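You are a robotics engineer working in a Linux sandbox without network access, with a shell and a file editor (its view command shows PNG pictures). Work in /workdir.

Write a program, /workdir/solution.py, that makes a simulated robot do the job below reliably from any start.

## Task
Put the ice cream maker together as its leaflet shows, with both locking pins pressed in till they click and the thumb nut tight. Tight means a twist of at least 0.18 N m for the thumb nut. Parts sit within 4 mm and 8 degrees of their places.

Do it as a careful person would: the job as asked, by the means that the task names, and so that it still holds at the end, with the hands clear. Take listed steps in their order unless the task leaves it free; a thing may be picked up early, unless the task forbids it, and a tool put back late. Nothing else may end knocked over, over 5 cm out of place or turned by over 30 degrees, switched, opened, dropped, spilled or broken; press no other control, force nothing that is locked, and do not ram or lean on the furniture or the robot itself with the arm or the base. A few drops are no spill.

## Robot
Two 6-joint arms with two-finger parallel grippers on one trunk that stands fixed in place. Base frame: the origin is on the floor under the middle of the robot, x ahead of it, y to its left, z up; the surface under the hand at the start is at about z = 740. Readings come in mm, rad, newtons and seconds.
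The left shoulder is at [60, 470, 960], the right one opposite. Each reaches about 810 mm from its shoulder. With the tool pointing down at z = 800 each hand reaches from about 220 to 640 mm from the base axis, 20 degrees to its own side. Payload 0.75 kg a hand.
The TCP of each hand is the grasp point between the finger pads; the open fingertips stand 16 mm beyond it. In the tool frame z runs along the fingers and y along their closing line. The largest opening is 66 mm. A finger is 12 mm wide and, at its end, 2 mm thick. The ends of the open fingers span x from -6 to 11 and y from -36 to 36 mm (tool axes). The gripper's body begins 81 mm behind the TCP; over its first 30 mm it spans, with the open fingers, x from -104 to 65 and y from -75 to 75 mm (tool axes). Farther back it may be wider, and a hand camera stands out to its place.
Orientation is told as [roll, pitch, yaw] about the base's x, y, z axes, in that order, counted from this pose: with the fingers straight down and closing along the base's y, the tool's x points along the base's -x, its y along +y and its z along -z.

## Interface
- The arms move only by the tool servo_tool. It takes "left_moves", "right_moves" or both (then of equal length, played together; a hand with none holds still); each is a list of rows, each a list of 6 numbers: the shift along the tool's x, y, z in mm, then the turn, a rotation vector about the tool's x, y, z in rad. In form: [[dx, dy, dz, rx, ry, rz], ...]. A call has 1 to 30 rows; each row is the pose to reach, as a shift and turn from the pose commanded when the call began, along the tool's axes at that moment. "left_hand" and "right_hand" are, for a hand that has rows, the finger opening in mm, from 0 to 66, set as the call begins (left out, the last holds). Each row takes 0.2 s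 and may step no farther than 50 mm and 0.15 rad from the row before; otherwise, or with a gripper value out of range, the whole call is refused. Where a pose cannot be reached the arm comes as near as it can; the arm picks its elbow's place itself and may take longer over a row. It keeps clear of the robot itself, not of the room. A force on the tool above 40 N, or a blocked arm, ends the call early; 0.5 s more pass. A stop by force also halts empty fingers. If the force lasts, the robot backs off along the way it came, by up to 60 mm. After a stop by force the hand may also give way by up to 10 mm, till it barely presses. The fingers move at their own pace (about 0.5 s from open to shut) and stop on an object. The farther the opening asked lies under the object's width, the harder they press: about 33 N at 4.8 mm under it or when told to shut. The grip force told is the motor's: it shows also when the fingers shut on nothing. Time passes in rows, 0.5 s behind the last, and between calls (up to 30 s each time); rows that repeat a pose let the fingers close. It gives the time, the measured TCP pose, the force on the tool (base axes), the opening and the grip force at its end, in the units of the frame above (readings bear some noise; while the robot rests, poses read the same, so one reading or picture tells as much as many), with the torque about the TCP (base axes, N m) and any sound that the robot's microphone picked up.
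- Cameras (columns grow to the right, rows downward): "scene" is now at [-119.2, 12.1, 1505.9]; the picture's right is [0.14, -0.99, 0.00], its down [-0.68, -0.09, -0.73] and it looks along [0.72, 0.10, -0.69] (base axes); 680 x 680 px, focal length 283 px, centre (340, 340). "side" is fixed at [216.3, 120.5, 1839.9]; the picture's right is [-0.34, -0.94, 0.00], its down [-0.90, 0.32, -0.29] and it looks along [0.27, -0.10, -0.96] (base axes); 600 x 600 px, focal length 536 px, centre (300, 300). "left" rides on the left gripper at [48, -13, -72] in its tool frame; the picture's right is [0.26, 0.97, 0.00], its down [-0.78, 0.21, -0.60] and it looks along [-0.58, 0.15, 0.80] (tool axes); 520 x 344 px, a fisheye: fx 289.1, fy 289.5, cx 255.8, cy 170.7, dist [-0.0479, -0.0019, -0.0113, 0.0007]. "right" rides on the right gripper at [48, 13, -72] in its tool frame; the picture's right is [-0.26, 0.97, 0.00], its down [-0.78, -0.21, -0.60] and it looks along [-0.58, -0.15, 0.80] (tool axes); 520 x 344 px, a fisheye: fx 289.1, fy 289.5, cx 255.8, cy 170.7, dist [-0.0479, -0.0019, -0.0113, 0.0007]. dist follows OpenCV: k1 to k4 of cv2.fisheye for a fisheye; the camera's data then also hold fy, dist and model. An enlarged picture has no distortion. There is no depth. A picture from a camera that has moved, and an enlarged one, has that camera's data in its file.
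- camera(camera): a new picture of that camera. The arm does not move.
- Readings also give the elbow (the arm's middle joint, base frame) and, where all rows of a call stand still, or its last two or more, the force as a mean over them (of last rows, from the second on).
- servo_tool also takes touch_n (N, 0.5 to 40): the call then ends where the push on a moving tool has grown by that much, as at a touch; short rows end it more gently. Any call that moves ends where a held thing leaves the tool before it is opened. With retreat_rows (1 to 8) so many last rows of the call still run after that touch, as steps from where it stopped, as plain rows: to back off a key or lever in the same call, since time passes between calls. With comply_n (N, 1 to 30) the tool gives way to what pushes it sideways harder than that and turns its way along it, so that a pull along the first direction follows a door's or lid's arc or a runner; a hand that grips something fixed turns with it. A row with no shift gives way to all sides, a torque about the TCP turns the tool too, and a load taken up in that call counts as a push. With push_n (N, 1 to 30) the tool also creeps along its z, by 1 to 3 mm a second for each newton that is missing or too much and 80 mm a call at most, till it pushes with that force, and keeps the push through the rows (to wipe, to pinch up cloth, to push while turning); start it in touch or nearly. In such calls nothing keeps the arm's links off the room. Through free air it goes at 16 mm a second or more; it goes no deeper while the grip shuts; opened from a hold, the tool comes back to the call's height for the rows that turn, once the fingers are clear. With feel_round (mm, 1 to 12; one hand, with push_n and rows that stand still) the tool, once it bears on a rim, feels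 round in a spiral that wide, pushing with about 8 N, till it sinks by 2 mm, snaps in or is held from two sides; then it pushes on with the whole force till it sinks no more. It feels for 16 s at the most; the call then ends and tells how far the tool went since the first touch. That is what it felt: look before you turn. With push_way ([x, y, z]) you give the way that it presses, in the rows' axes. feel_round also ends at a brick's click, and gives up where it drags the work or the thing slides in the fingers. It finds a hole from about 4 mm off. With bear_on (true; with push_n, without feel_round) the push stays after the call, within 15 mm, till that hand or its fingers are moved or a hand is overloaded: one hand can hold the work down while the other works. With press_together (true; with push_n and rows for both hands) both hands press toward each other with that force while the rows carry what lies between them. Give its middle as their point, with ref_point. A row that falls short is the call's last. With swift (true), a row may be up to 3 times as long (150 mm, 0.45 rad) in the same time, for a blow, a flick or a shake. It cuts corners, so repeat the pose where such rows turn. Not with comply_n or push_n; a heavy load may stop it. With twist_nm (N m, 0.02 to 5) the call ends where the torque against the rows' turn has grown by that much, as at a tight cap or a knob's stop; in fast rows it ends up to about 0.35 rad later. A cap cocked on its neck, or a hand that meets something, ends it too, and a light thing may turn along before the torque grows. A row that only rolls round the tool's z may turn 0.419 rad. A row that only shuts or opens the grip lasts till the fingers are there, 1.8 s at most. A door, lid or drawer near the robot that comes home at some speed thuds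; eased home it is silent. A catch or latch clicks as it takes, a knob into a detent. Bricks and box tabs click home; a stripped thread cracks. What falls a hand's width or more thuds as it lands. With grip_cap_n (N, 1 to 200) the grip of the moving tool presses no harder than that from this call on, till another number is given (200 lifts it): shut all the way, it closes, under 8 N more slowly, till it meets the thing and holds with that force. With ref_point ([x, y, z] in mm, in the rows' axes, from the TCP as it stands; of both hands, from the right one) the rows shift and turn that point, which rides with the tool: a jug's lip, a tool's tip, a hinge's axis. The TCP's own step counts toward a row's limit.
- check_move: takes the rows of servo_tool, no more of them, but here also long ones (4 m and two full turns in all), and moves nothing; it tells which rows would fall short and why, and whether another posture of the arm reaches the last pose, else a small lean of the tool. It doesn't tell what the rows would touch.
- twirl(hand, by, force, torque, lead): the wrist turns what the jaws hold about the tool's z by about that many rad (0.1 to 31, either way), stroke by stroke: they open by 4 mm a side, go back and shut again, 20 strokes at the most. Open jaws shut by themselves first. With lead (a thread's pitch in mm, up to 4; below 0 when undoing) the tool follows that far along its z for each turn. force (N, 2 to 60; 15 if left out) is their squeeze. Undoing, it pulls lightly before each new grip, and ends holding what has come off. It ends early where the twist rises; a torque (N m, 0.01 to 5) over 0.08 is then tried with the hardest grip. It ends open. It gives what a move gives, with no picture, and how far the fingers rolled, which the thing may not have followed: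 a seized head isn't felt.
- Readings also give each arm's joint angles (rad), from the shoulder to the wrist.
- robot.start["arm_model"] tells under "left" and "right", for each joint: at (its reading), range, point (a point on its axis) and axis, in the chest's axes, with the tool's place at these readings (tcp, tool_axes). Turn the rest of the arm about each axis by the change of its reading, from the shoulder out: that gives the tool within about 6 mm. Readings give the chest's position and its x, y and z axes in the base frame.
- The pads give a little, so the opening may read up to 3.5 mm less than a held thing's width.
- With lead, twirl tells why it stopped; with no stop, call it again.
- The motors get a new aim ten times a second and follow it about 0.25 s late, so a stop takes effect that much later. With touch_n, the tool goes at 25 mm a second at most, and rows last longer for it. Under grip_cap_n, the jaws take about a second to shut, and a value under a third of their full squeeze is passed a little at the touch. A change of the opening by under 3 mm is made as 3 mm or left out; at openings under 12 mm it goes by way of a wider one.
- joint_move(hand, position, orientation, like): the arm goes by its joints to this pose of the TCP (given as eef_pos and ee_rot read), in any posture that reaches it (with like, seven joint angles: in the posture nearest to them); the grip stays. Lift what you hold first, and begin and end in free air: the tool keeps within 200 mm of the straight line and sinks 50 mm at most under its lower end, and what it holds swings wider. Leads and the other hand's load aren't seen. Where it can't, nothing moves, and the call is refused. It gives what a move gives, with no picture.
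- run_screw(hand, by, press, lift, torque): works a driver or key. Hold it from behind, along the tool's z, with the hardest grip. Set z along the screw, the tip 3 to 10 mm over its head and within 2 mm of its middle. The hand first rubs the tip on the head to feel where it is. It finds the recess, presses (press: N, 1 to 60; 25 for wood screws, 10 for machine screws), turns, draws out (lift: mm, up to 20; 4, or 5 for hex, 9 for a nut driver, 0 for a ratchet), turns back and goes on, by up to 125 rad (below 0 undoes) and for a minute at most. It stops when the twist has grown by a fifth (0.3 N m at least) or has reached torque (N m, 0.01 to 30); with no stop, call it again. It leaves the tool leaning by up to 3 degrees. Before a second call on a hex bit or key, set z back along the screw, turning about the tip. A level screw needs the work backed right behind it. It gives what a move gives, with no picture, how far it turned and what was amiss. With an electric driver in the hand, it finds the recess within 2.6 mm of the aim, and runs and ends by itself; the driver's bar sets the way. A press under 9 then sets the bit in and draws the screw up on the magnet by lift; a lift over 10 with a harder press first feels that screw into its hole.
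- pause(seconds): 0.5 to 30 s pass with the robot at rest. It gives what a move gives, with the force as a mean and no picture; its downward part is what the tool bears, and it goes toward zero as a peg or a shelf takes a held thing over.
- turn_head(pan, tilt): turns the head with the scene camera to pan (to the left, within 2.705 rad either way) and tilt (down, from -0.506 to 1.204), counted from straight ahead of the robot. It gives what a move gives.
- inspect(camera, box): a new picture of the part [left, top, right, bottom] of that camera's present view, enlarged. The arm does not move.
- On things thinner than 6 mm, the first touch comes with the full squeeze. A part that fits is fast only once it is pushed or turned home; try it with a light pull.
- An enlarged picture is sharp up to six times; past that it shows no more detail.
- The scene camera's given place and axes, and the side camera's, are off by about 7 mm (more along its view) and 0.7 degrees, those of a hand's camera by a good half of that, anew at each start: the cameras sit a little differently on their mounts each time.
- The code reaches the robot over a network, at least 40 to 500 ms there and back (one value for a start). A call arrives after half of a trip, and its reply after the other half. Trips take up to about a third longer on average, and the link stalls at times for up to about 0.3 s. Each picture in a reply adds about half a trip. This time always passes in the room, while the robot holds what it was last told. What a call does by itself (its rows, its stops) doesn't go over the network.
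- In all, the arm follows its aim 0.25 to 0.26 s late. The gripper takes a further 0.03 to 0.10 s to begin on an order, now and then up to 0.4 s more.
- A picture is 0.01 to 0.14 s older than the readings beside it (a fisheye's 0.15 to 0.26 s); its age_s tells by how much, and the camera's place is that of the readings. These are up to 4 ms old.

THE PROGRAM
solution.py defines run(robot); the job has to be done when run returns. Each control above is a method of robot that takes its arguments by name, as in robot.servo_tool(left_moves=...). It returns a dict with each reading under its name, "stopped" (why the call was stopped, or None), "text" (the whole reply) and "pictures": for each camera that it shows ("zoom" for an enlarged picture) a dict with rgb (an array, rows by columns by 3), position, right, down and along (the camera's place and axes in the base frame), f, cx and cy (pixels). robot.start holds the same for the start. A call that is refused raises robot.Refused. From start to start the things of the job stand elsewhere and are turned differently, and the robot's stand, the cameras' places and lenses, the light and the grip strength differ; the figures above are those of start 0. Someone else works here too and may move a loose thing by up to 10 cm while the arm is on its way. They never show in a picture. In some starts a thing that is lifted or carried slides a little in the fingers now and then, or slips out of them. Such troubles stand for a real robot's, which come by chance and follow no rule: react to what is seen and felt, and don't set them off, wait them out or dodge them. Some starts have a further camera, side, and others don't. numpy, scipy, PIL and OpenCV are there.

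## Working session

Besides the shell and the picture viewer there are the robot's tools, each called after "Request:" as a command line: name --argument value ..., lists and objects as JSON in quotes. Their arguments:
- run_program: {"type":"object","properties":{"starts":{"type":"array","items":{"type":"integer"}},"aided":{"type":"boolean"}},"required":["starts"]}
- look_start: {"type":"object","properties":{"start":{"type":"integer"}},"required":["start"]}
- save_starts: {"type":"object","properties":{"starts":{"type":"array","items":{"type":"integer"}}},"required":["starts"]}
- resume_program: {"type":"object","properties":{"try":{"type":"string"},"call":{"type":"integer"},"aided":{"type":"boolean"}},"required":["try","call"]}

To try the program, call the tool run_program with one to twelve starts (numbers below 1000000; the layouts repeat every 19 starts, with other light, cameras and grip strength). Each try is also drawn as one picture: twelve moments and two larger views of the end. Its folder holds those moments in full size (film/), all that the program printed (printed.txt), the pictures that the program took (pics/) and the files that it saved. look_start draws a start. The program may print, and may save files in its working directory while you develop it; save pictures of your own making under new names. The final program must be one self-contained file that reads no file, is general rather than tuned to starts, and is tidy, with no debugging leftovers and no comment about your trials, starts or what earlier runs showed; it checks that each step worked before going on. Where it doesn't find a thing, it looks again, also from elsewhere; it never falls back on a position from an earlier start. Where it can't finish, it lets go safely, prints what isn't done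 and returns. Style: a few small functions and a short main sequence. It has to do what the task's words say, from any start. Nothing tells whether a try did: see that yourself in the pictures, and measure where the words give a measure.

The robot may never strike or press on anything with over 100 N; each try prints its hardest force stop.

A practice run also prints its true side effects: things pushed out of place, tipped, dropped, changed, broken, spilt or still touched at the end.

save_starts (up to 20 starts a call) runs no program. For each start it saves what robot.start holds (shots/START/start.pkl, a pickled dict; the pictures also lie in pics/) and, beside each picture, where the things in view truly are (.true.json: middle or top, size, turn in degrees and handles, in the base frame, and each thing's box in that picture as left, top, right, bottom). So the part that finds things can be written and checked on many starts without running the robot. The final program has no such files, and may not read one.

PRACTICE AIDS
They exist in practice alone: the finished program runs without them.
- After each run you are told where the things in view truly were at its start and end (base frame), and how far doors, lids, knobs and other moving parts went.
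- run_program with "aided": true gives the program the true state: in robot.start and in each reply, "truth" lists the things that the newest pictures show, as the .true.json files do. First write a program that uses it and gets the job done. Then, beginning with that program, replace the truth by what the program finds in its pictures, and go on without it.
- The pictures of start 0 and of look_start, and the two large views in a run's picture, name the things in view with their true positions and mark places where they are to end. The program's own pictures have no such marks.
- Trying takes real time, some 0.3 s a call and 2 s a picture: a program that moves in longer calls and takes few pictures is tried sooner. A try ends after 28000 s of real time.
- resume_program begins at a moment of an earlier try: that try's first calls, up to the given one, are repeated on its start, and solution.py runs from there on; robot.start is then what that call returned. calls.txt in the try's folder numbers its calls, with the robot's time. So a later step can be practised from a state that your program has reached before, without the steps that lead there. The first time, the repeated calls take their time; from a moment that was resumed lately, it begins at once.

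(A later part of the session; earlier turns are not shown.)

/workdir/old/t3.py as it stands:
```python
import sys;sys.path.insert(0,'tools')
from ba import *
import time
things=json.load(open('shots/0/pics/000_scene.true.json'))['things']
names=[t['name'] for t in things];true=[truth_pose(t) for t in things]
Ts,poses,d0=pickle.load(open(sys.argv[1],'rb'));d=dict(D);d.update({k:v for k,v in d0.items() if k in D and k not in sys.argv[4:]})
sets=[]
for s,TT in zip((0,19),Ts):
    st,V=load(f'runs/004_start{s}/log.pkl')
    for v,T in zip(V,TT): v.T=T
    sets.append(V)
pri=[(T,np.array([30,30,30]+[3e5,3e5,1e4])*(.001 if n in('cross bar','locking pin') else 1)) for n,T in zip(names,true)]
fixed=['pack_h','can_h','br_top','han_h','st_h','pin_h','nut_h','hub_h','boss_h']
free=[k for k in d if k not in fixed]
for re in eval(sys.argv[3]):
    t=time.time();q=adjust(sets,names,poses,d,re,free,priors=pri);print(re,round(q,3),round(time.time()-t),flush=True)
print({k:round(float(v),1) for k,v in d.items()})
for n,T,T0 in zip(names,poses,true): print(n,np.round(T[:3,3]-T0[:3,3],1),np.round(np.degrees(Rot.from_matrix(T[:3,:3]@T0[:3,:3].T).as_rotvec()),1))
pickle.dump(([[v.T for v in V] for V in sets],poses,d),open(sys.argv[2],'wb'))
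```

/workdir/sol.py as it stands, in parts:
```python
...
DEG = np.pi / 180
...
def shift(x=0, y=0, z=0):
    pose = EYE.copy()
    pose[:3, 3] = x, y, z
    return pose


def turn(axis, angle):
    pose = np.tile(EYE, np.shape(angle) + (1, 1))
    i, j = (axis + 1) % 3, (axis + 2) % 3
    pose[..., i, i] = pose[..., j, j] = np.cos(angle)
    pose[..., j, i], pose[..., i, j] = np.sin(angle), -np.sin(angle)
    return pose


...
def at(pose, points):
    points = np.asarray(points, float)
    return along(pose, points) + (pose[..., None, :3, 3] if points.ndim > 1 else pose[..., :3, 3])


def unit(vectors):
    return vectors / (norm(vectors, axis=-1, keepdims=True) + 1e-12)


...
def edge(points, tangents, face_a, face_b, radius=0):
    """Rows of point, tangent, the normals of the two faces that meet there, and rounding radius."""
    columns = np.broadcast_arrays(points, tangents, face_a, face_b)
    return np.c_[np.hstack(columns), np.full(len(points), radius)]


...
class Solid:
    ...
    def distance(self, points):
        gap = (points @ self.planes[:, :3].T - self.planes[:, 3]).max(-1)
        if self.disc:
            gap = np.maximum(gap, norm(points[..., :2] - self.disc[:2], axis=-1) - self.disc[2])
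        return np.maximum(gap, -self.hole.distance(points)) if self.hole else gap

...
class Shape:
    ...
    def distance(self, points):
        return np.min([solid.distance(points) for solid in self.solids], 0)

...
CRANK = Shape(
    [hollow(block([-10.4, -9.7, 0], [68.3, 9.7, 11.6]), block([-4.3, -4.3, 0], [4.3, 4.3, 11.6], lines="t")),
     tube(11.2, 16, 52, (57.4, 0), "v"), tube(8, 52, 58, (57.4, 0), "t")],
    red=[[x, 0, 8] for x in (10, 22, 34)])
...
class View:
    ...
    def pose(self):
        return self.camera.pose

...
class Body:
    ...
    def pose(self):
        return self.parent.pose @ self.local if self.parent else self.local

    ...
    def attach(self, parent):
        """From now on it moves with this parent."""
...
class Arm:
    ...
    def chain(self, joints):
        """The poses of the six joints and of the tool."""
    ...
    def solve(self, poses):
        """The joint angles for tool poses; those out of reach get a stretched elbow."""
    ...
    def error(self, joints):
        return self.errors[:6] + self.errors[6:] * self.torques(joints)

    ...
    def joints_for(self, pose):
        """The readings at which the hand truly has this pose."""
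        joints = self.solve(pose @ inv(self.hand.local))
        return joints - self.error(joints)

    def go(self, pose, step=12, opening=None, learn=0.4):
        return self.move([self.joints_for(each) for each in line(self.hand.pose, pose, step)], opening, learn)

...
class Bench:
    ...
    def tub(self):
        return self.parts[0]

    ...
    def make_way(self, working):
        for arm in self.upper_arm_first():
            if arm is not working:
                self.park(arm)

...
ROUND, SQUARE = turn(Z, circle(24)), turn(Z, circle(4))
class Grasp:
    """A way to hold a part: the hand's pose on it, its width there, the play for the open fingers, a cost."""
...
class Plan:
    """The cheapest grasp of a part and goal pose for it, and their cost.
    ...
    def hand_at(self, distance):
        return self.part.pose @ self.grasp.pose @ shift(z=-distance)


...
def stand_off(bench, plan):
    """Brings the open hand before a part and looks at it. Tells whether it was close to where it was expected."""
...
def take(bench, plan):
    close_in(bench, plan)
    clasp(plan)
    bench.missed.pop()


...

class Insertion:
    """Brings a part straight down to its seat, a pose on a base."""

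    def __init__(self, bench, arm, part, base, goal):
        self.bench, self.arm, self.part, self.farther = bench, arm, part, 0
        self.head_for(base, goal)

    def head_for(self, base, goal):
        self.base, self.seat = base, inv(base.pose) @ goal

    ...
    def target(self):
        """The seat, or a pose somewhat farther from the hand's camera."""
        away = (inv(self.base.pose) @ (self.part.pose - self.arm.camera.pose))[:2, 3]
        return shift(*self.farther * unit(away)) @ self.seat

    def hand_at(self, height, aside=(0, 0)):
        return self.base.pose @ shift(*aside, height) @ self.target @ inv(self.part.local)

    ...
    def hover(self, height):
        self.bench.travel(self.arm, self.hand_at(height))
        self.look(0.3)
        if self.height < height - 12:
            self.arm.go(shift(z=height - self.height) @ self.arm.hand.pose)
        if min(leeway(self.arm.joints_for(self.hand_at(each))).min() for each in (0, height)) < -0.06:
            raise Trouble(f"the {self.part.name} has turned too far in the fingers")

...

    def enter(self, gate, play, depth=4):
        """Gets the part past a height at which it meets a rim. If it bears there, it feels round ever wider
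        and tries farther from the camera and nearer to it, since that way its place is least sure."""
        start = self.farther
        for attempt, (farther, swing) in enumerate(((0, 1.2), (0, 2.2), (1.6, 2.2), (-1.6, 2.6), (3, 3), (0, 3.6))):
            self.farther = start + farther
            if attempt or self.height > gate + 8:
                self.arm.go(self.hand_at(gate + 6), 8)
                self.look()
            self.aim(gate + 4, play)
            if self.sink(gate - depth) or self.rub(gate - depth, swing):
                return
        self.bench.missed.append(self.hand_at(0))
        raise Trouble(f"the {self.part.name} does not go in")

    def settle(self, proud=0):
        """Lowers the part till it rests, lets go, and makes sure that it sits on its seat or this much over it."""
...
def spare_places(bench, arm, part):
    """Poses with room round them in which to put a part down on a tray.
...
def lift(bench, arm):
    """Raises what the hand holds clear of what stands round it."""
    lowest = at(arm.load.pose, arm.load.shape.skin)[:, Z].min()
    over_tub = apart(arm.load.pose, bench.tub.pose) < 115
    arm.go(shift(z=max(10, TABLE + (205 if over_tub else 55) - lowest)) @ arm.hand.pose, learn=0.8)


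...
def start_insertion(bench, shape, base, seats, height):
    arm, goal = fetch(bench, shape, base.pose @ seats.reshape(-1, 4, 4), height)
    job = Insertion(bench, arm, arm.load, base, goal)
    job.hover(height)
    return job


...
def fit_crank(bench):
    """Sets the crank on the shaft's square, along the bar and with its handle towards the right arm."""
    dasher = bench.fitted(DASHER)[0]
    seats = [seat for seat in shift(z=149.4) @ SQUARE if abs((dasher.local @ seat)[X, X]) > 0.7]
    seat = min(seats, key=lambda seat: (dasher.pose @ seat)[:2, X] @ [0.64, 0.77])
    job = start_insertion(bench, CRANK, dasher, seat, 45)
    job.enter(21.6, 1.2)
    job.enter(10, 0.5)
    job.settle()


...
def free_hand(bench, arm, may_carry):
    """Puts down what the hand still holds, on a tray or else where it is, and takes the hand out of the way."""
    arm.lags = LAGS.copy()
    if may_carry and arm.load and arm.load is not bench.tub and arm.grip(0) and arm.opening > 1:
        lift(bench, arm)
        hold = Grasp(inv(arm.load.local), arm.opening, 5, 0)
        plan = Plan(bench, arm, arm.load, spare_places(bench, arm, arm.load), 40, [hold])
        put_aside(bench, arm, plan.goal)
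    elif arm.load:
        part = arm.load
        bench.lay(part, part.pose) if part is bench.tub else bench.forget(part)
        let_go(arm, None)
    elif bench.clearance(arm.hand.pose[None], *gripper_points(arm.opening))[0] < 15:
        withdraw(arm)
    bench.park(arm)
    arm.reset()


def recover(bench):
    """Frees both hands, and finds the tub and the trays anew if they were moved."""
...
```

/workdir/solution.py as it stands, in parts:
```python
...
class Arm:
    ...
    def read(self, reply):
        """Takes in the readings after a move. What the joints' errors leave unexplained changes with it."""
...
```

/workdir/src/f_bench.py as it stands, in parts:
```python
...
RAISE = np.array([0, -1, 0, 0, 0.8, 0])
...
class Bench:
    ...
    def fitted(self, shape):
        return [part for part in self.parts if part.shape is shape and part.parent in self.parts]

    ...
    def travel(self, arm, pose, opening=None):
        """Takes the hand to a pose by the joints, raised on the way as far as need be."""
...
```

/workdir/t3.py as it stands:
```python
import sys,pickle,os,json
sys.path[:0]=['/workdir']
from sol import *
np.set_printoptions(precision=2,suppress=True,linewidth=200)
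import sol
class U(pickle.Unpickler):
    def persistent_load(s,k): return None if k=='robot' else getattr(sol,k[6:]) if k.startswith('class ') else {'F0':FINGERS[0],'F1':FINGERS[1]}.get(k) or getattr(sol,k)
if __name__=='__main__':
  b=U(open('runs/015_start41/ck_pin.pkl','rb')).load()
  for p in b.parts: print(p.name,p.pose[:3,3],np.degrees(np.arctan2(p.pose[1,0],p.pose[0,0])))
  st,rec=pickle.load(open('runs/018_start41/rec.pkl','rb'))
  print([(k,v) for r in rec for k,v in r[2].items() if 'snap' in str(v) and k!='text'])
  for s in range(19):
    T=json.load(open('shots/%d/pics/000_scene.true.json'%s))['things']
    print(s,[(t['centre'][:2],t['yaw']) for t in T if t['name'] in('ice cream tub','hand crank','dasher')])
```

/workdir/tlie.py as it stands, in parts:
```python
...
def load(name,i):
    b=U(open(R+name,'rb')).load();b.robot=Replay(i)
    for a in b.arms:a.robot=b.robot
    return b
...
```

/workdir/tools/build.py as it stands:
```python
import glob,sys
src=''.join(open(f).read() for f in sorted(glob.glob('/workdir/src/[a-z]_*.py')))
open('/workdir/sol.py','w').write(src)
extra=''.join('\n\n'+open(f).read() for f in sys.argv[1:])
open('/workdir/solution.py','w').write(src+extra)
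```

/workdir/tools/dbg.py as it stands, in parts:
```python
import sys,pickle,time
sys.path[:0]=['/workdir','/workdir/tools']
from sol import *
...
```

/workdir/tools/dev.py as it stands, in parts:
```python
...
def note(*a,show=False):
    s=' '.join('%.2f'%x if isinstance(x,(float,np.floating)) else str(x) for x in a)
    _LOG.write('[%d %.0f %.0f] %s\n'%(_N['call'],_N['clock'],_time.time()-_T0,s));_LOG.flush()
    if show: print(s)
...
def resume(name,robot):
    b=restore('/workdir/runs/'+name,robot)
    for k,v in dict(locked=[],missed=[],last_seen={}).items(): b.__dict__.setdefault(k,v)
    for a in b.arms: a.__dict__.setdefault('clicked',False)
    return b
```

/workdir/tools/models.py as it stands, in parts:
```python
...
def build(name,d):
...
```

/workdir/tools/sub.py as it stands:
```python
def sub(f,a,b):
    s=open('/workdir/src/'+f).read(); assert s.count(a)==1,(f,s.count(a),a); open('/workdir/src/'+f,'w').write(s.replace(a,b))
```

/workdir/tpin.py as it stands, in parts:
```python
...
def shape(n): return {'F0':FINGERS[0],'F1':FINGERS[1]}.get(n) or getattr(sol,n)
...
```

View /tmp/a.png

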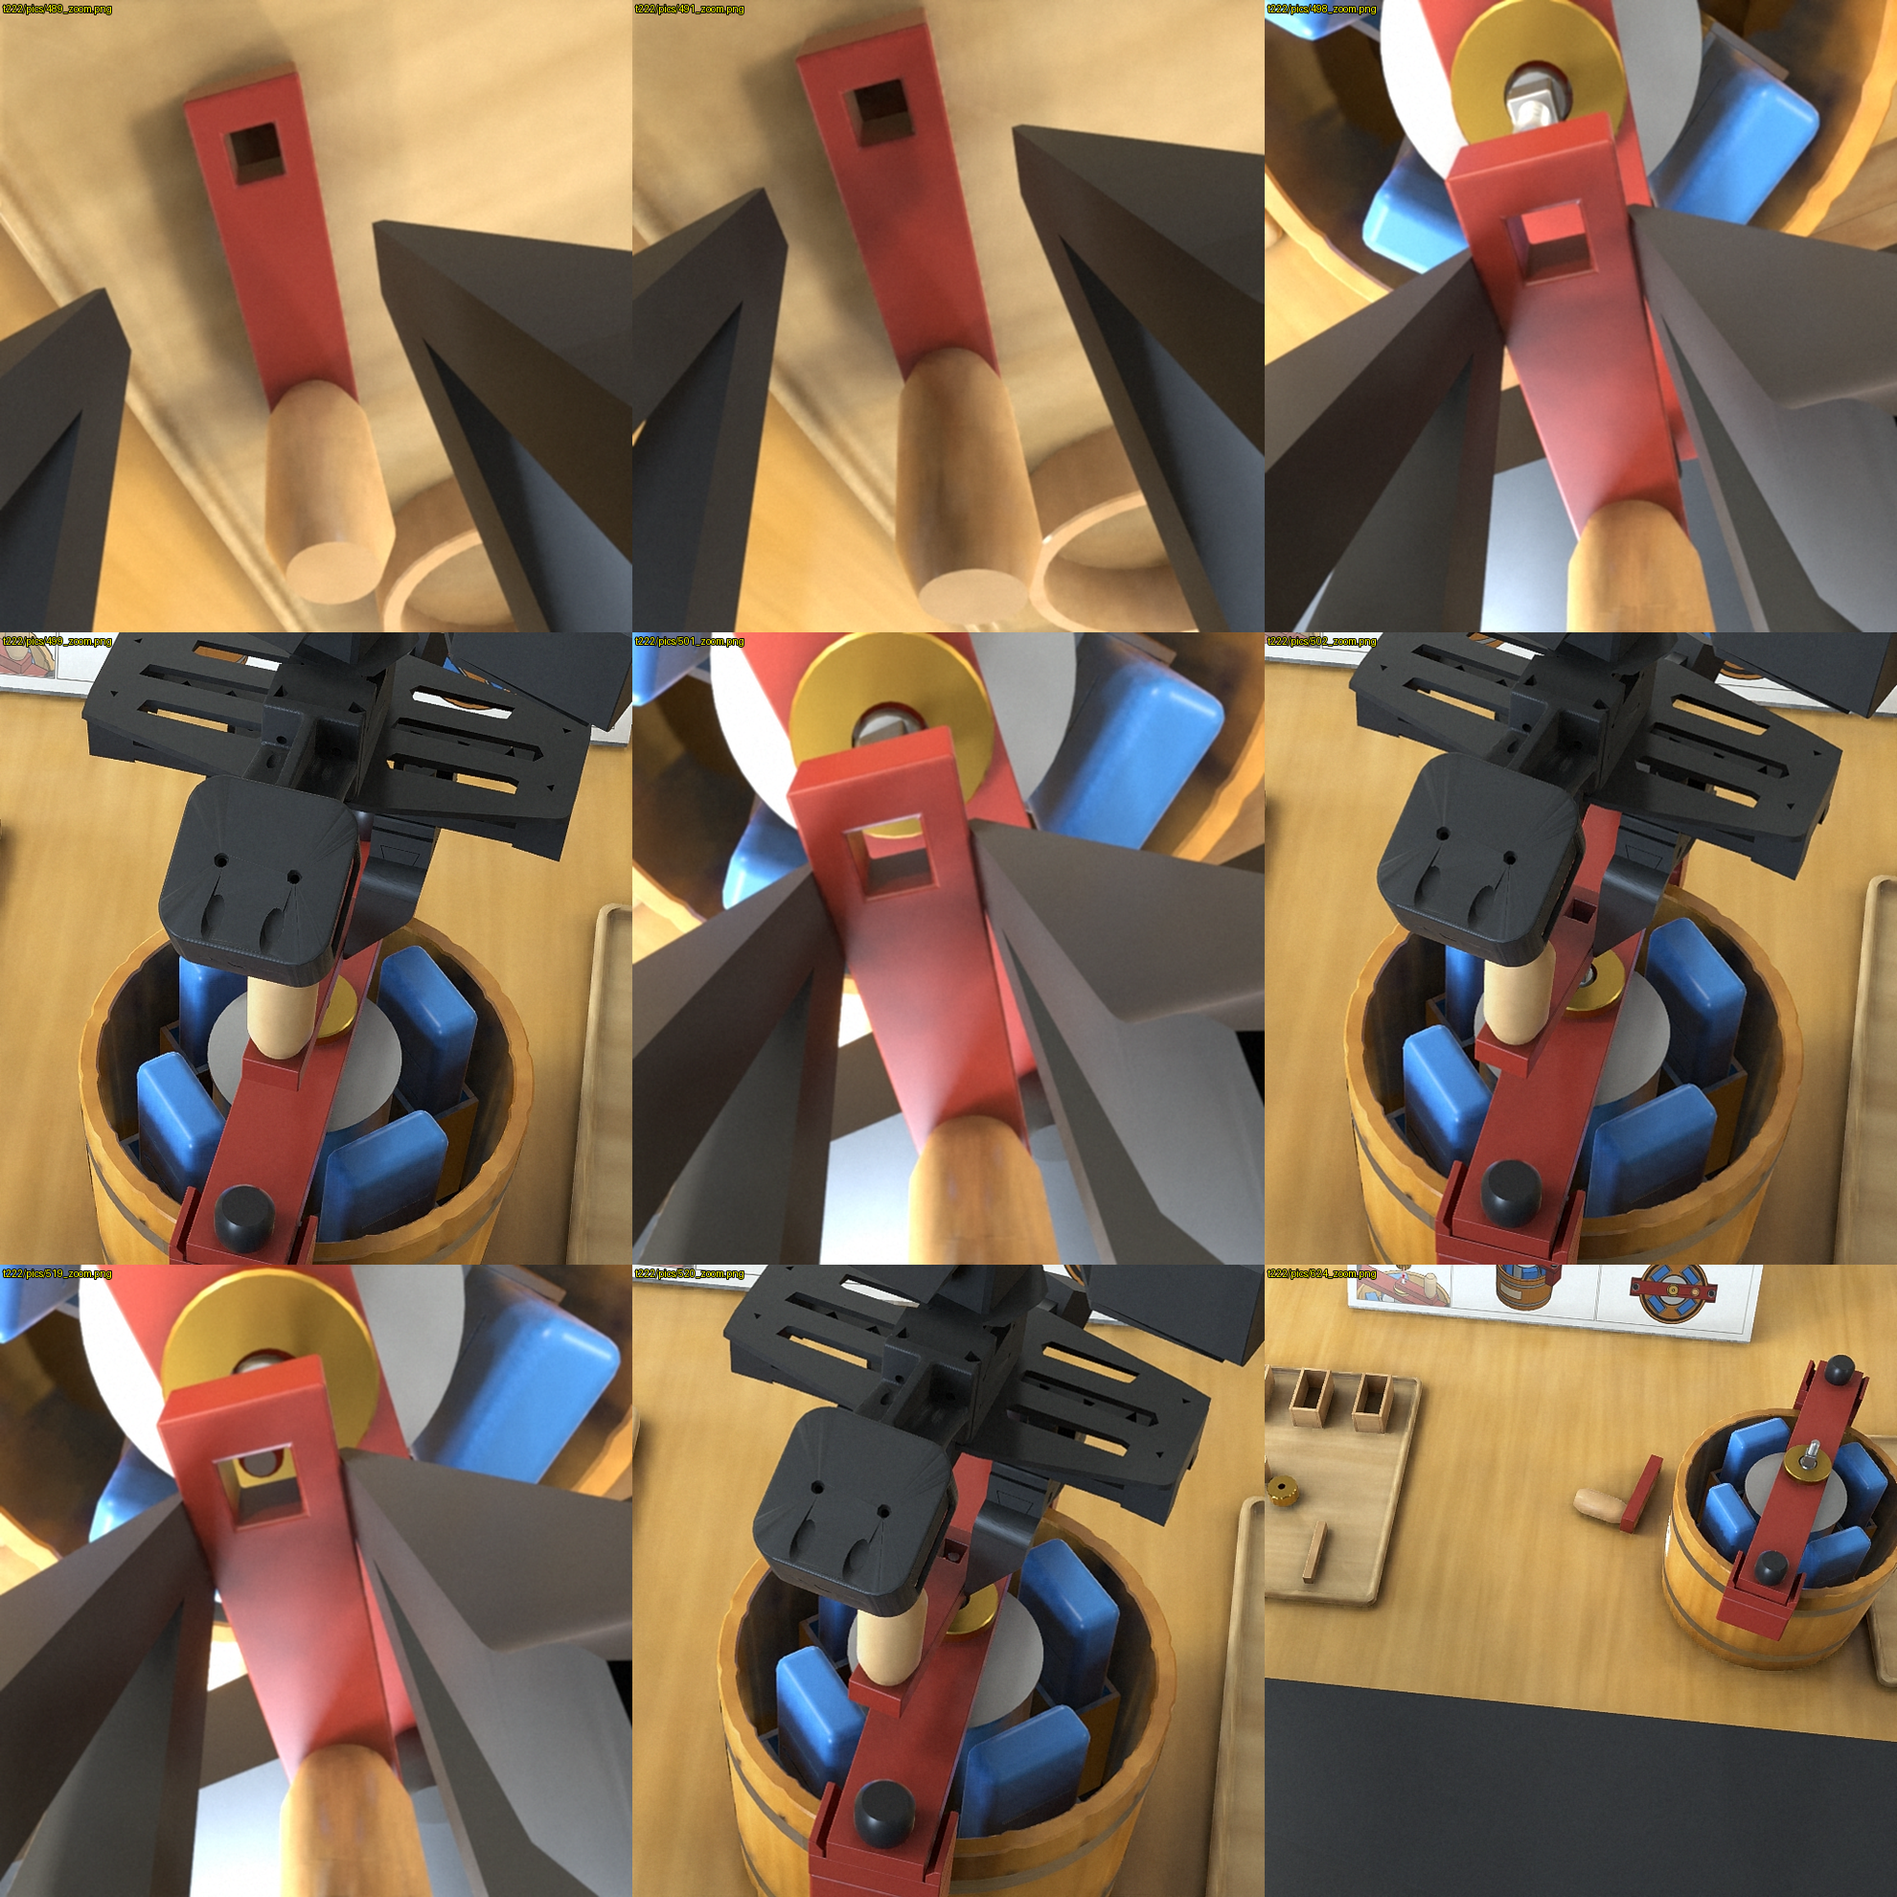

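```bash
cd /workdir; grep -h -E "(SINK|RUB) crank \(6" runs/03[5-8]_start*/log.txt | awk '{print $4,$5,$6,$7,$8,$9}' | sed 's/\[.*//' | sort | uniq -c
cat > t26.py <<'EOF'
from t3 import *
import glob
def mock(arm):
    def move(path,opening=None,learn=0):
        arm.paths.append(np.array(path));arm.joints=arm.command=np.array(path[-1])
    arm.move=move;arm.paths=[]
for s in (211,213,217,220,225):
  for extra in (0,0.1):
    b=U(open(sorted(glob.glob('runs/038_start%d/ck_13_*.pkl'%s))[0],'rb')).load();arm=b.arms[1];mock(arm)
    c=b.fitted(CRANK)[0];d=c.parent
    arm.joints=arm.joints_for(arm.hand.pose@shift(z=50));c.attach(arm.hand);arm.load=c;arm.opening=19.4
    arm.go(shift(z=10)@arm.hand.pose);lift(b,arm)
    if extra: arm.move([arm.joints+extra*RAISE])
    p=Plan(b,arm,c,spare_places(b,arm,c),40,[Grasp(inv(c.local),19.4,5,0)]);q0=arm.joints
    b.travel(arm,Insertion(b,arm,c,b.tub,p.goal).hand_at(45));P=np.vstack([q0,arm.paths[-1]])
    Q=np.vstack([np.linspace(a,e,12) for a,e in zip(P,P[1:])]);C=np.array([arm.chain(q+arm.error(q))[-1]@arm.hand.local@c.local for q in Q])
    stud=at(d.pose,np.array([[0,0,z] for z in(160,165,171)]));gap=np.array([CRANK.distance(at(inv(x),stud)).min() for x in C])
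    print(s,extra,'cost %.1f'%p.cost,'least gap to stud %.1f'%gap.min(),[(inv(d.pose)@x)[:3,3].round().tolist() for x in C[:37:12]])
EOF
timeout 200 python3 t26.py
python3 - <<'EOF'
import cv2,numpy as np
out=[]
for n,(x,y) in ((498,(0.43,0.16)),(501,(0.40,0.17))):
    im=cv2.imread('/workdir/runs/040_start222/pics/%d_zoom.png'%n);h=im.shape[0];cx,cy=int(x*h),int(y*h);r=int(0.16*h)
    out.append(cv2.resize(im[max(0,cy-r):cy+2*r,cx-r-r//2:cx+r+r//2],(800,800),interpolation=cv2.INTER_CUBIC))
cv2.imwrite('/tmp/a.png',np.hstack(out))
EOF
```

```text
      1 RUB crank (6, 1.2) False 
      4 RUB crank (6, 1.2) True 
      5 SINK crank (6,) False 
     40 SINK crank (6,) True 
211 0 cost 18.5 least gap to stud 24.4 [[-2.0, 0.0, 196.0], [-0.0, -8.0, 222.0], [2.0, -18.0, 249.0], [31.0, -18.0, 233.0]]
211 0.1 cost 118.9 least gap to stud 49.7 [[2.0, -18.0, 249.0], [2.0, -18.0, 249.0], [31.0, -18.0, 233.0], [60.0, -22.0, 217.0]]
213 0 cost 17.9 least gap to stud 11.2 [[-2.0, -1.0, 196.0], [-2.0, -1.0, 196.0], [-23.0, 27.0, 183.0], [-40.0, 57.0, 169.0]]
213 0.1 cost 18.1 least gap to stud 35.9 [[9.0, 13.0, 249.0], [9.0, 13.0, 249.0], [-12.0, 34.0, 226.0], [-30.0, 57.0, 203.0]]
217 0 cost 18.1 least gap to stud 23.9 [[-1.0, 1.0, 195.0], [6.0, -3.0, 221.0], [15.0, -8.0, 247.0], [30.0, 17.0, 224.0]]
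217 0.1 cost 18.2 least gap to stud 36.0 [[15.0, -8.0, 247.0], [15.0, -8.0, 247.0], [30.0, 17.0, 224.0], [47.0, 40.0, 202.0]]
220 0 cost 19.5 least gap to stud 23.7 [[2.0, 0.0, 195.0], [2.0, 0.0, 195.0], [-33.0, -3.0, 196.0], [-68.0, -2.0, 195.0]]
220 0.1 cost 19.6 least gap to stud 66.3 [[-10.0, 14.0, 247.0], [-17.0, 22.0, 272.0], [-24.0, 32.0, 296.0], [-45.0, 20.0, 270.0]]
225 0 cost 102.0 least gap to stud 24.7 [[0.0, -0.0, 196.0], [-2.0, -9.0, 223.0], [-4.0, -19.0, 249.0], [24.0, -30.0, 230.0]]
225 0.1 cost 102.3 least gap to stud 31.4 [[-4.0, -19.0, 249.0], [-4.0, -19.0, 249.0], [24.0, -30.0, 230.0], [50.0, -44.0, 210.0]]
```

View /tmp/a.png

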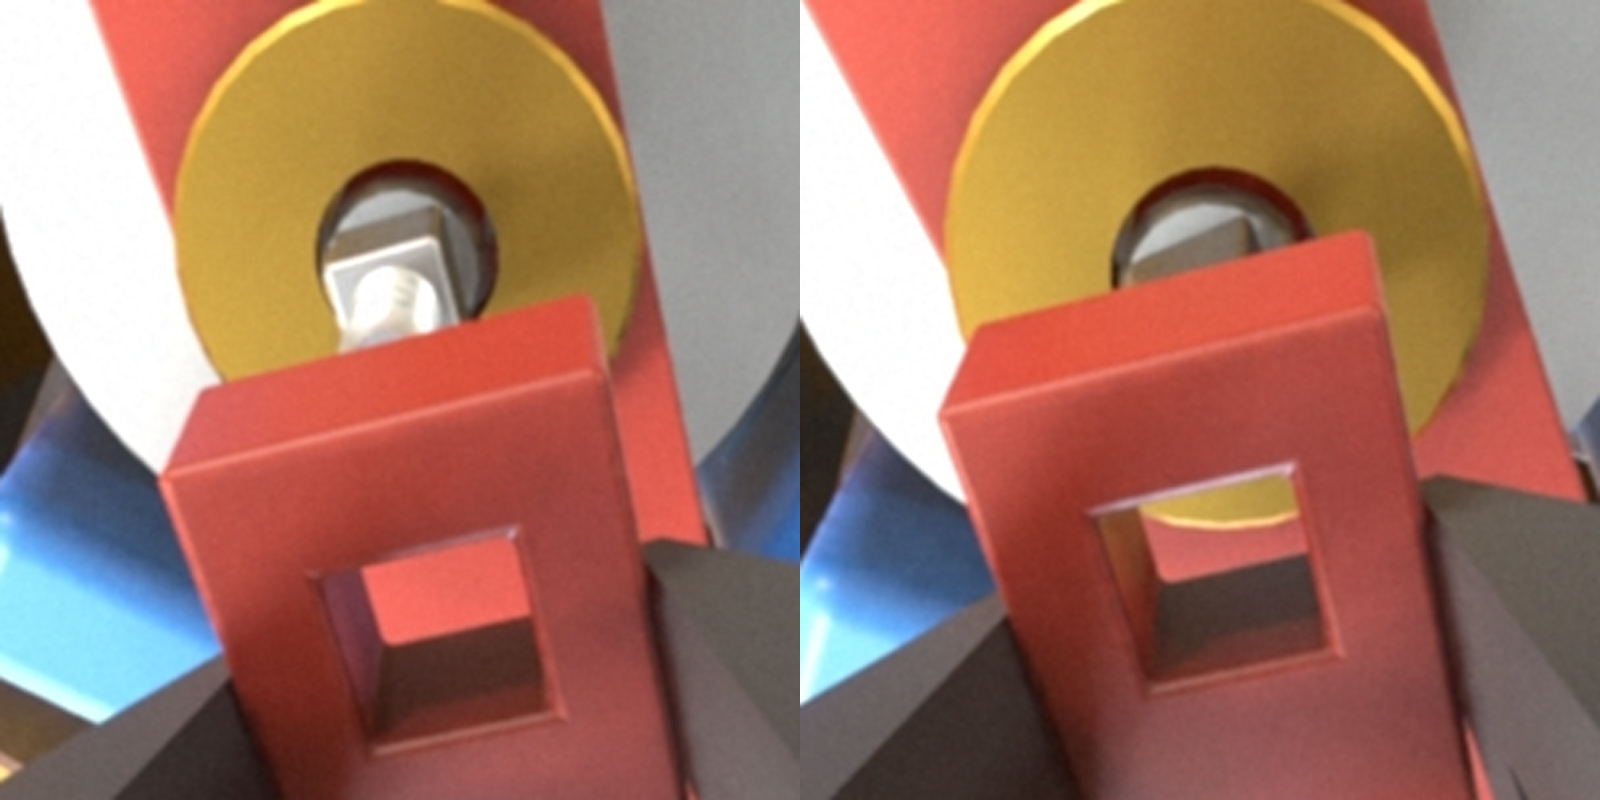

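```bash
cd /workdir; cp -r src old/src_040; cat > /tmp/ed.py <<'EOF'
import sys; sys.path.insert(0,'/workdir/tools')
from sub import sub
sub('g_steps.py','''class Insertion:
''','''# Attempts to get past an edge: how much farther from the camera, how wide to feel round, by how many degrees turned.
AT_RIM = [(0, 1.2, 0), (0, 2.2, 0), (1.6, 2.2, 0), (-1.6, 2.6, 0), (3, 3, 0), (0, 3.6, 0)]
AT_SQUARE = AT_RIM[:2] + [(0, 2.2, degrees) for degrees in (7, -7, 14, -14, 21, -21)]


class Insertion:
''')
sub('g_steps.py','''        self.bench, self.arm, self.part, self.farther = bench, arm, part, 0
''','''        self.bench, self.arm, self.part, self.farther, self.turned = bench, arm, part, 0, 0
''')
sub('g_steps.py','''"""The seat, or a pose somewhat farther from the hand's camera."""''','''"""The seat, or a pose that is somewhat farther from the hand's camera or turned."""''')
sub('g_steps.py','''        return shift(*self.farther * unit(away)) @ self.seat
''','''        return shift(*self.farther * unit(away)) @ self.seat @ turn(Z, self.turned * DEG)
''')
sub('g_steps.py','''    def enter(self, gate, play, depth=4):
        """Gets the part past a height at which it meets a rim. If it bears there, it feels round ever wider
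        and tries farther from the camera and nearer to it, since that way its place is least sure."""
        start = self.farther
        for attempt, (farther, swing) in enumerate(((0, 1.2), (0, 2.2), (1.6, 2.2), (-1.6, 2.6), (3, 3), (0, 3.6))):
            self.farther = start + farther
''','''    def enter(self, gate, play, depth=4, attempts=AT_RIM):
        """Gets the part past a height at which it meets an edge. If it bears there, it feels round
        and tries anew, shifted or turned the way in which its place is least sure."""
        start = self.farther
        for attempt, (farther, swing, turned) in enumerate(attempts):
            self.farther, self.turned = start + farther, turned
''')
sub('h_job.py','''    job.enter(10, 0.5)
''','''    job.enter(10, 0.5, attempts=AT_SQUARE)
''')
sub('h_job.py','''40, [hold])
''','''40, [hold])
        arm.move([arm.joints + 0.1 * RAISE])
''')
EOF
python3 /tmp/ed.py
cat > e3.py <<'EOF'
@guarded
def run(robot):
    b = resume('038_start211/ck_13_566.pkl', robot)
    crank = b.fitted(CRANK)[0]; dasher = crank.parent
    seat = min([s for s in shift(z=149.4) @ SQUARE if abs((dasher.local @ s)[X, X]) > 0.7], key=lambda s: (dasher.pose @ s)[:2, X] @ [0.64, 0.77])
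    crank.attach(None); arm = b.arms[1]
    plan = Plan(b, arm, crank, (dasher.pose @ seat)[None], 45)
    stand_off(b, plan); take(b, plan); lift(b, arm)
    job = Insertion(b, arm, crank, dasher, dasher.pose @ seat @ turn(Z, 12 * DEG))
    job.hover(45); job.enter(21.6, 1.2)
    note('TEST recovery from the stud', show=True)
    recover(b)
    note('TEST crank turned off by 12 degrees', b.tub.pose[:3, 3], show=True)
    job = start_insertion(b, CRANK, dasher, seat @ turn(Z, 12 * DEG), 45)
    job.enter(21.6, 1.2); job.enter(10, 0.5, attempts=AT_SQUARE)
    note('TEST in at', job.turned, show=True)
    job.settle(); b.make_way(None)
EOF
python3 tools/build.py tools/dev.py e3.py; diff old/solution_040.py sol.py; python3 - <<'EOF'
import sys; sys.path.insert(0,'/workdir')
from t3 import *
b=U(open('/workdir/runs/038_start211/ck_13_566.pkl','rb')).load();c=b.fitted(CRANK)[0];d=c.parent;arm=b.arms[1]
seat=min([s for s in shift(z=149.4)@SQUARE if abs((d.local@s)[X,X])>0.7],key=lambda s:(d.pose@s)[:2,X]@[0.64,0.77])
c.attach(None);p=Plan(b,arm,c,(d.pose@seat)[None],45);print(p.cost,arm.solve(p.hand_at(0)))
c.local=inv(p.grasp.pose);c.parent=arm.hand;j=Insertion(b,arm,c,d,d.pose@seat)
for f,s,t in AT_SQUARE: j.turned=t;print(t,arm.joints_for(j.hand_at(14)),j.target[:3,3])
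EOF
python3 -m py_compile solution.py
```

```text
1308a1309,1313
> # Attempts to get past an edge: how much farther from the camera, how wide to feel round, by how many degrees turned.
> AT_RIM = [(0, 1.2, 0), (0, 2.2, 0), (1.6, 2.2, 0), (-1.6, 2.6, 0), (3, 3, 0), (0, 3.6, 0)]
> AT_SQUARE = AT_RIM[:2] + [(0, 2.2, degrees) for degrees in (7, -7, 14, -14, 21, -21)]
> 
> 
1313c1318
<         self.bench, self.arm, self.part, self.farther = bench, arm, part, 0
---
>         self.bench, self.arm, self.part, self.farther, self.turned = bench, arm, part, 0, 0
1321c1326
<         """The seat, or a pose somewhat farther from the hand's camera."""
---
>         """The seat, or a pose that is somewhat farther from the hand's camera or turned."""
1323c1328
<         return shift(*self.farther * unit(away)) @ self.seat
---
>         return shift(*self.farther * unit(away)) @ self.seat @ turn(Z, self.turned * DEG)
1379,1381c1384,1386
<     def enter(self, gate, play, depth=4):
<         """Gets the part past a height at which it meets a rim. If it bears there, it feels round ever wider
<         and tries farther from the camera and nearer to it, since that way its place is least sure."""
---
>     def enter(self, gate, play, depth=4, attempts=AT_RIM):
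>         """Gets the part past a height at which it meets an edge. If it bears there, it feels round
>         and tries anew, shifted or turned the way in which its place is least sure."""
1383,1384c1388,1389
<         for attempt, (farther, swing) in enumerate(((0, 1.2), (0, 2.2), (1.6, 2.2), (-1.6, 2.6), (3, 3), (0, 3.6))):
<             self.farther = start + farther
---
>         for attempt, (farther, swing, turned) in enumerate(attempts):
>             self.farther, self.turned = start + farther, turned
1730c1735
<     job.enter(10, 0.5)
---
>     job.enter(10, 0.5, attempts=AT_SQUARE)
1837a1843
>         arm.move([arm.joints + 0.1 * RAISE])
1.698905643267584 [1.01 0.68 0.99 0.12 1.43 1.82]
0 [1.03 0.69 0.92 0.09 1.5  1.88] [  0.   -0.  149.4]
0 [1.03 0.69 0.92 0.09 1.5  1.88] [  0.   -0.  149.4]
7 [1.03 0.7  0.91 0.09 1.5  1.76] [  0.   -0.  149.4]
-7 [1.03 0.69 0.93 0.09 1.49 2.  ] [  0.   -0.  149.4]
14 [1.03 0.71 0.9  0.09 1.51 1.63] [  0.   -0.  149.4]
-14 [1.03 0.68 0.94 0.09 1.49 2.13] [  0.   -0.  149.4]
21 [1.03 0.71 0.88 0.09 1.52 1.51] [  0.   -0.  149.4]
-21 [1.03 0.68 0.95 0.09 1.48 2.25] [  0.   -0.  149.4]
```

```bash
cd /workdir; ls; ls runs | tail -20; grep -c pickle solution.py; wc -l solution.py old/solution_040.py; cat e3.py 2>/dev/null || cat tools/e3.py 2>/dev/null || find . -name e3.py
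```

```text
__pycache__
ba5.pkl
e1.py
e2.py
e3.py
e4.py
e5.py
e6.py
old
pics
runs
shots
sol.py
solution.py
src
start0
t1.py
t10.py
t11.py
t12.py
t13.py
t14.py
t15.py
t16.py
t17.py
t18.py
t19.py
t2.py
t20.py
t21.py
t22.py
t23.py
t24.py
t25.py
t26.py
t3.py
t4.py
t5.py
t6.py
t7.py
t8.py
t9.py
thome.py
tlie.py
tools
tpin.py
tpin2.py
tpin3.py
tsl.py
038_start216
038_start217
038_start218
038_start220
038_start223
038_start224
038_start225
039_start211
040_start210
040_start212
040_start219
040_start221
040_start222
040_start226
040_start227
040_start228
040_start230
040_start232
040_start234
040_start236
2
  2043 solution.py
  1890 old/solution_040.py
  3933 total
@guarded
def run(robot):
    b = resume('038_start211/ck_13_566.pkl', robot)
    crank = b.fitted(CRANK)[0]; dasher = crank.parent
    seat = min([s for s in shift(z=149.4) @ SQUARE if abs((dasher.local @ s)[X, X]) > 0.7], key=lambda s: (dasher.pose @ s)[:2, X] @ [0.64, 0.77])
    crank.attach(None); arm = b.arms[1]
    plan = Plan(b, arm, crank, (dasher.pose @ seat)[None], 45)
    stand_off(b, plan); take(b, plan); lift(b, arm)
    job = Insertion(b, arm, crank, dasher, dasher.pose @ seat @ turn(Z, 12 * DEG))
    job.hover(45); job.enter(21.6, 1.2)
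    note('TEST recovery from the stud', show=True)
    recover(b)
    note('TEST crank turned off by 12 degrees', b.tub.pose[:3, 3], show=True)
    job = start_insertion(b, CRANK, dasher, seat @ turn(Z, 12 * DEG), 45)
    job.enter(21.6, 1.2); job.enter(10, 0.5, attempts=AT_SQUARE)
    note('TEST in at', job.turned, show=True)
    job.settle(); b.make_way(None)
```

```bash
cd /workdir; diff old/solution_040.py <(python3 - <<'E'
import subprocess,shutil
shutil.copy('solution.py','/tmp/dev_solution.py')
subprocess.run(['python3','tools/build.py'],stdout=subprocess.DEVNULL)
print(open('solution.py').read(),end='')
shutil.copy('solution.py','/tmp/plain_new.py')
shutil.copy('/tmp/dev_solution.py','solution.py')
E
); grep -c pickle solution.py; tail -22 solution.py; ls runs/038_start211 | head -40; ls runs/039_start211; tail -5 runs/039_start211/calls.txt; sed -n 560,570p runs/038_start211/calls.txt
```

```text
1308a1309,1313
> # Attempts to get past an edge: how much farther from the camera, how wide to feel round, by how many degrees turned.
> AT_RIM = [(0, 1.2, 0), (0, 2.2, 0), (1.6, 2.2, 0), (-1.6, 2.6, 0), (3, 3, 0), (0, 3.6, 0)]
> AT_SQUARE = AT_RIM[:2] + [(0, 2.2, degrees) for degrees in (7, -7, 14, -14, 21, -21)]
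> 
> 
1313c1318
<         self.bench, self.arm, self.part, self.farther = bench, arm, part, 0
---
>         self.bench, self.arm, self.part, self.farther, self.turned = bench, arm, part, 0, 0
1321c1326
<         """The seat, or a pose somewhat farther from the hand's camera."""
---
>         """The seat, or a pose that is somewhat farther from the hand's camera or turned."""
1323c1328
<         return shift(*self.farther * unit(away)) @ self.seat
---
>         return shift(*self.farther * unit(away)) @ self.seat @ turn(Z, self.turned * DEG)
1379,1381c1384,1386
<     def enter(self, gate, play, depth=4):
<         """Gets the part past a height at which it meets a rim. If it bears there, it feels round ever wider
<         and tries farther from the camera and nearer to it, since that way its place is least sure."""
---
>     def enter(self, gate, play, depth=4, attempts=AT_RIM):
>         """Gets the part past a height at which it meets an edge. If it bears there, it feels round
>         and tries anew, shifted or turned the way in which its place is least sure."""
1383,1384c1388,1389
<         for attempt, (farther, swing) in enumerate(((0, 1.2), (0, 2.2), (1.6, 2.2), (-1.6, 2.6), (3, 3), (0, 3.6))):
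<             self.farther = start + farther
---
>         for attempt, (farther, swing, turned) in enumerate(attempts):
>             self.farther, self.turned = start + farther, turned
1730c1735
<     job.enter(10, 0.5)
---
>     job.enter(10, 0.5, attempts=AT_SQUARE)
1837a1843
>         arm.move([arm.joints + 0.1 * RAISE])
2
    for k,v in dict(locked=[],missed=[],last_seen={}).items(): b.__dict__.setdefault(k,v)
    for a in b.arms: a.__dict__.setdefault('clicked',False)
    return b


@guarded
def run(robot):
    b = resume('038_start211/ck_13_566.pkl', robot)
    crank = b.fitted(CRANK)[0]; dasher = crank.parent
    seat = min([s for s in shift(z=149.4) @ SQUARE if abs((dasher.local @ s)[X, X]) > 0.7], key=lambda s: (dasher.pose @ s)[:2, X] @ [0.64, 0.77])
    crank.attach(None); arm = b.arms[1]
    plan = Plan(b, arm, crank, (dasher.pose @ seat)[None], 45)
    stand_off(b, plan); take(b, plan); lift(b, arm)
    job = Insertion(b, arm, crank, dasher, dasher.pose @ seat @ turn(Z, 12 * DEG))
    job.hover(45); job.enter(21.6, 1.2)
    note('TEST recovery from the stud', show=True)
    recover(b)
    note('TEST crank turned off by 12 degrees', b.tub.pose[:3, 3], show=True)
    job = start_insertion(b, CRANK, dasher, seat @ turn(Z, 12 * DEG), 45)
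    job.enter(21.6, 1.2); job.enter(10, 0.5, attempts=AT_SQUARE)
    note('TEST in at', job.turned, show=True)
    job.settle(); b.make_way(None)
calls.txt
ck_0_30.pkl
ck_0_38.pkl
ck_0_58.pkl
ck_10_427.pkl
ck_12_510.pkl
ck_13_545.pkl
ck_13_566.pkl
ck_14_604.pkl
ck_14_680.pkl
ck_1_103.pkl
ck_2_135.pkl
ck_3_169.pkl
ck_4_197.pkl
ck_5_228.pkl
ck_6_269.pkl
ck_7_309.pkl
ck_8_353.pkl
ck_trouble_32.pkl
ck_trouble_52.pkl
ck_trouble_557.pkl
ck_trouble_668.pkl
film
film.png
log.txt
pics
printed.txt
rec.pkl
solution.py
tracks.pkl
v001.jpg
v002.jpg
v003.jpg
v004.jpg
v005.jpg
v006.jpg
v007.jpg
v008.jpg
v009.jpg
v010.jpg
calls.txt
ck_13_566.pkl
ck_13_580.pkl
ck_14_629.pkl
ck_trouble_574.pkl
film
film.png
log.txt
pics
printed.txt
rec.pkl
solution.py
tracks.pkl
v001.jpg
v002.jpg
v003.jpg
v004.jpg
v006.jpg
v007.jpg
v008.jpg
v009.jpg
v010.jpg
v011.jpg
v012.jpg
v013.jpg
v014.jpg
v015.jpg
v016.jpg
v017.jpg
v018.jpg
v019.jpg
v020.jpg
v021.jpg
v022.jpg
v023.jpg
v024.jpg
v025.jpg
v026.jpg
v027.jpg
v028.jpg
v029.jpg
v030.jpg
v031.jpg
v032.jpg
v033.jpg
v034.jpg
v035.jpg
v036.jpg
817 1653.6 s servo_tool
818 1653.8 s inspect
819 1661.7 s servo_tool
820 1668.6 s servo_tool
821 1670.9 s servo_tool
560 1147.3 s servo_tool
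561 1149.9 s servo_tool
562 1154.8 s servo_tool
563 1155.8 s joint_move
564 1156.0 s inspect
565 1156.6 s inspect
566 1157.3 s inspect
567 1158.0 s inspect
568 1162.9 s servo_tool
569 1163.0 s inspect
570 1169.9 s servo_tool
```

Request:
resume_program --try "038_start211" --call 566

```text
start 211: the program ran to its end; ended at 1382 s after 130 calls; force stops 0; side effects: none; picture: runs/041_start211/film.png
truly, at the start (base frame, mm): ice cream tub middle [450.0, 27.0, 818.0], turned 95.0 degrees; ice pack middle [598.0, 310.0, 802.0], turned 116.0 degrees; ice pack middle [603.0, 387.0, 802.0], turned -43.0 degrees; ice pack middle [505.0, 275.0, 808.0], turned 0.0 degrees; ice pack middle [456.0, 228.0, 808.0], turned 65.0 degrees; cream can middle [485.0, -185.0, 803.0], turned -90.0 degrees; dasher middle [485.0, -305.0, 831.0], turned -90.0 degrees; cream can lid middle [360.0, -180.0, 757.0], turned -90.0 degrees; cross bar middle [335.0, 305.0, 765.0], turned -90.0 degrees; hand crank middle [388.0, -280.0, 775.0], turned -149.0 degrees; locking pin middle [401.0, 316.0, 756.0], turned 115.0 degrees; locking pin middle [268.0, 299.0, 748.0], turned -158.0 degrees; thumb nut middle [396.0, 252.0, 754.0], turned 171.0 degrees; cream can tray middle [420.0, -245.0, 753.0], turned -90.0 degrees; ice pack tray middle [420.0, 305.0, 755.0], turned -90.0 degrees
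truly, at the end (base frame, mm): ice cream tub middle [317.0, 10.0, 818.0], turned 133.0 degrees; ice pack middle [318.0, 65.0, 816.0], turned 179.0 degrees; ice pack middle [375.0, 7.0, 816.0], turned -92.0 degrees; ice pack middle [317.0, -48.0, 816.0], turned -2.0 degrees; ice pack middle [262.0, 11.0, 816.0], turned 88.0 degrees; cream can middle [317.0, 10.0, 811.0], turned -67.0 degrees; dasher middle [318.0, 11.0, 843.0], turned -44.0 degrees; cream can lid middle [318.0, 10.0, 873.0], turned -73.0 degrees; cross bar middle [317.0, 11.0, 896.0], turned 133.0 degrees; hand crank middle [339.0, -12.0, 933.0], turned -45.0 degrees; locking pin middle [249.0, 82.0, 895.0], turned 94.0 degrees; locking pin middle [386.0, -63.0, 895.0], turned 71.0 degrees; thumb nut middle [430.0, 274.0, 754.0], turned 84.0 degrees; ice pack tray middle [419.0, 306.0, 755.0], turned -90.0 degrees
TEST recovery from the stud
  at call 586
PUT ASIDE crank
TEST crank turned off by 12 degrees [317.98   8.46 740.12]
TEST in at -7
calls 130 pics 23 clock 1381.80 real 1018
```

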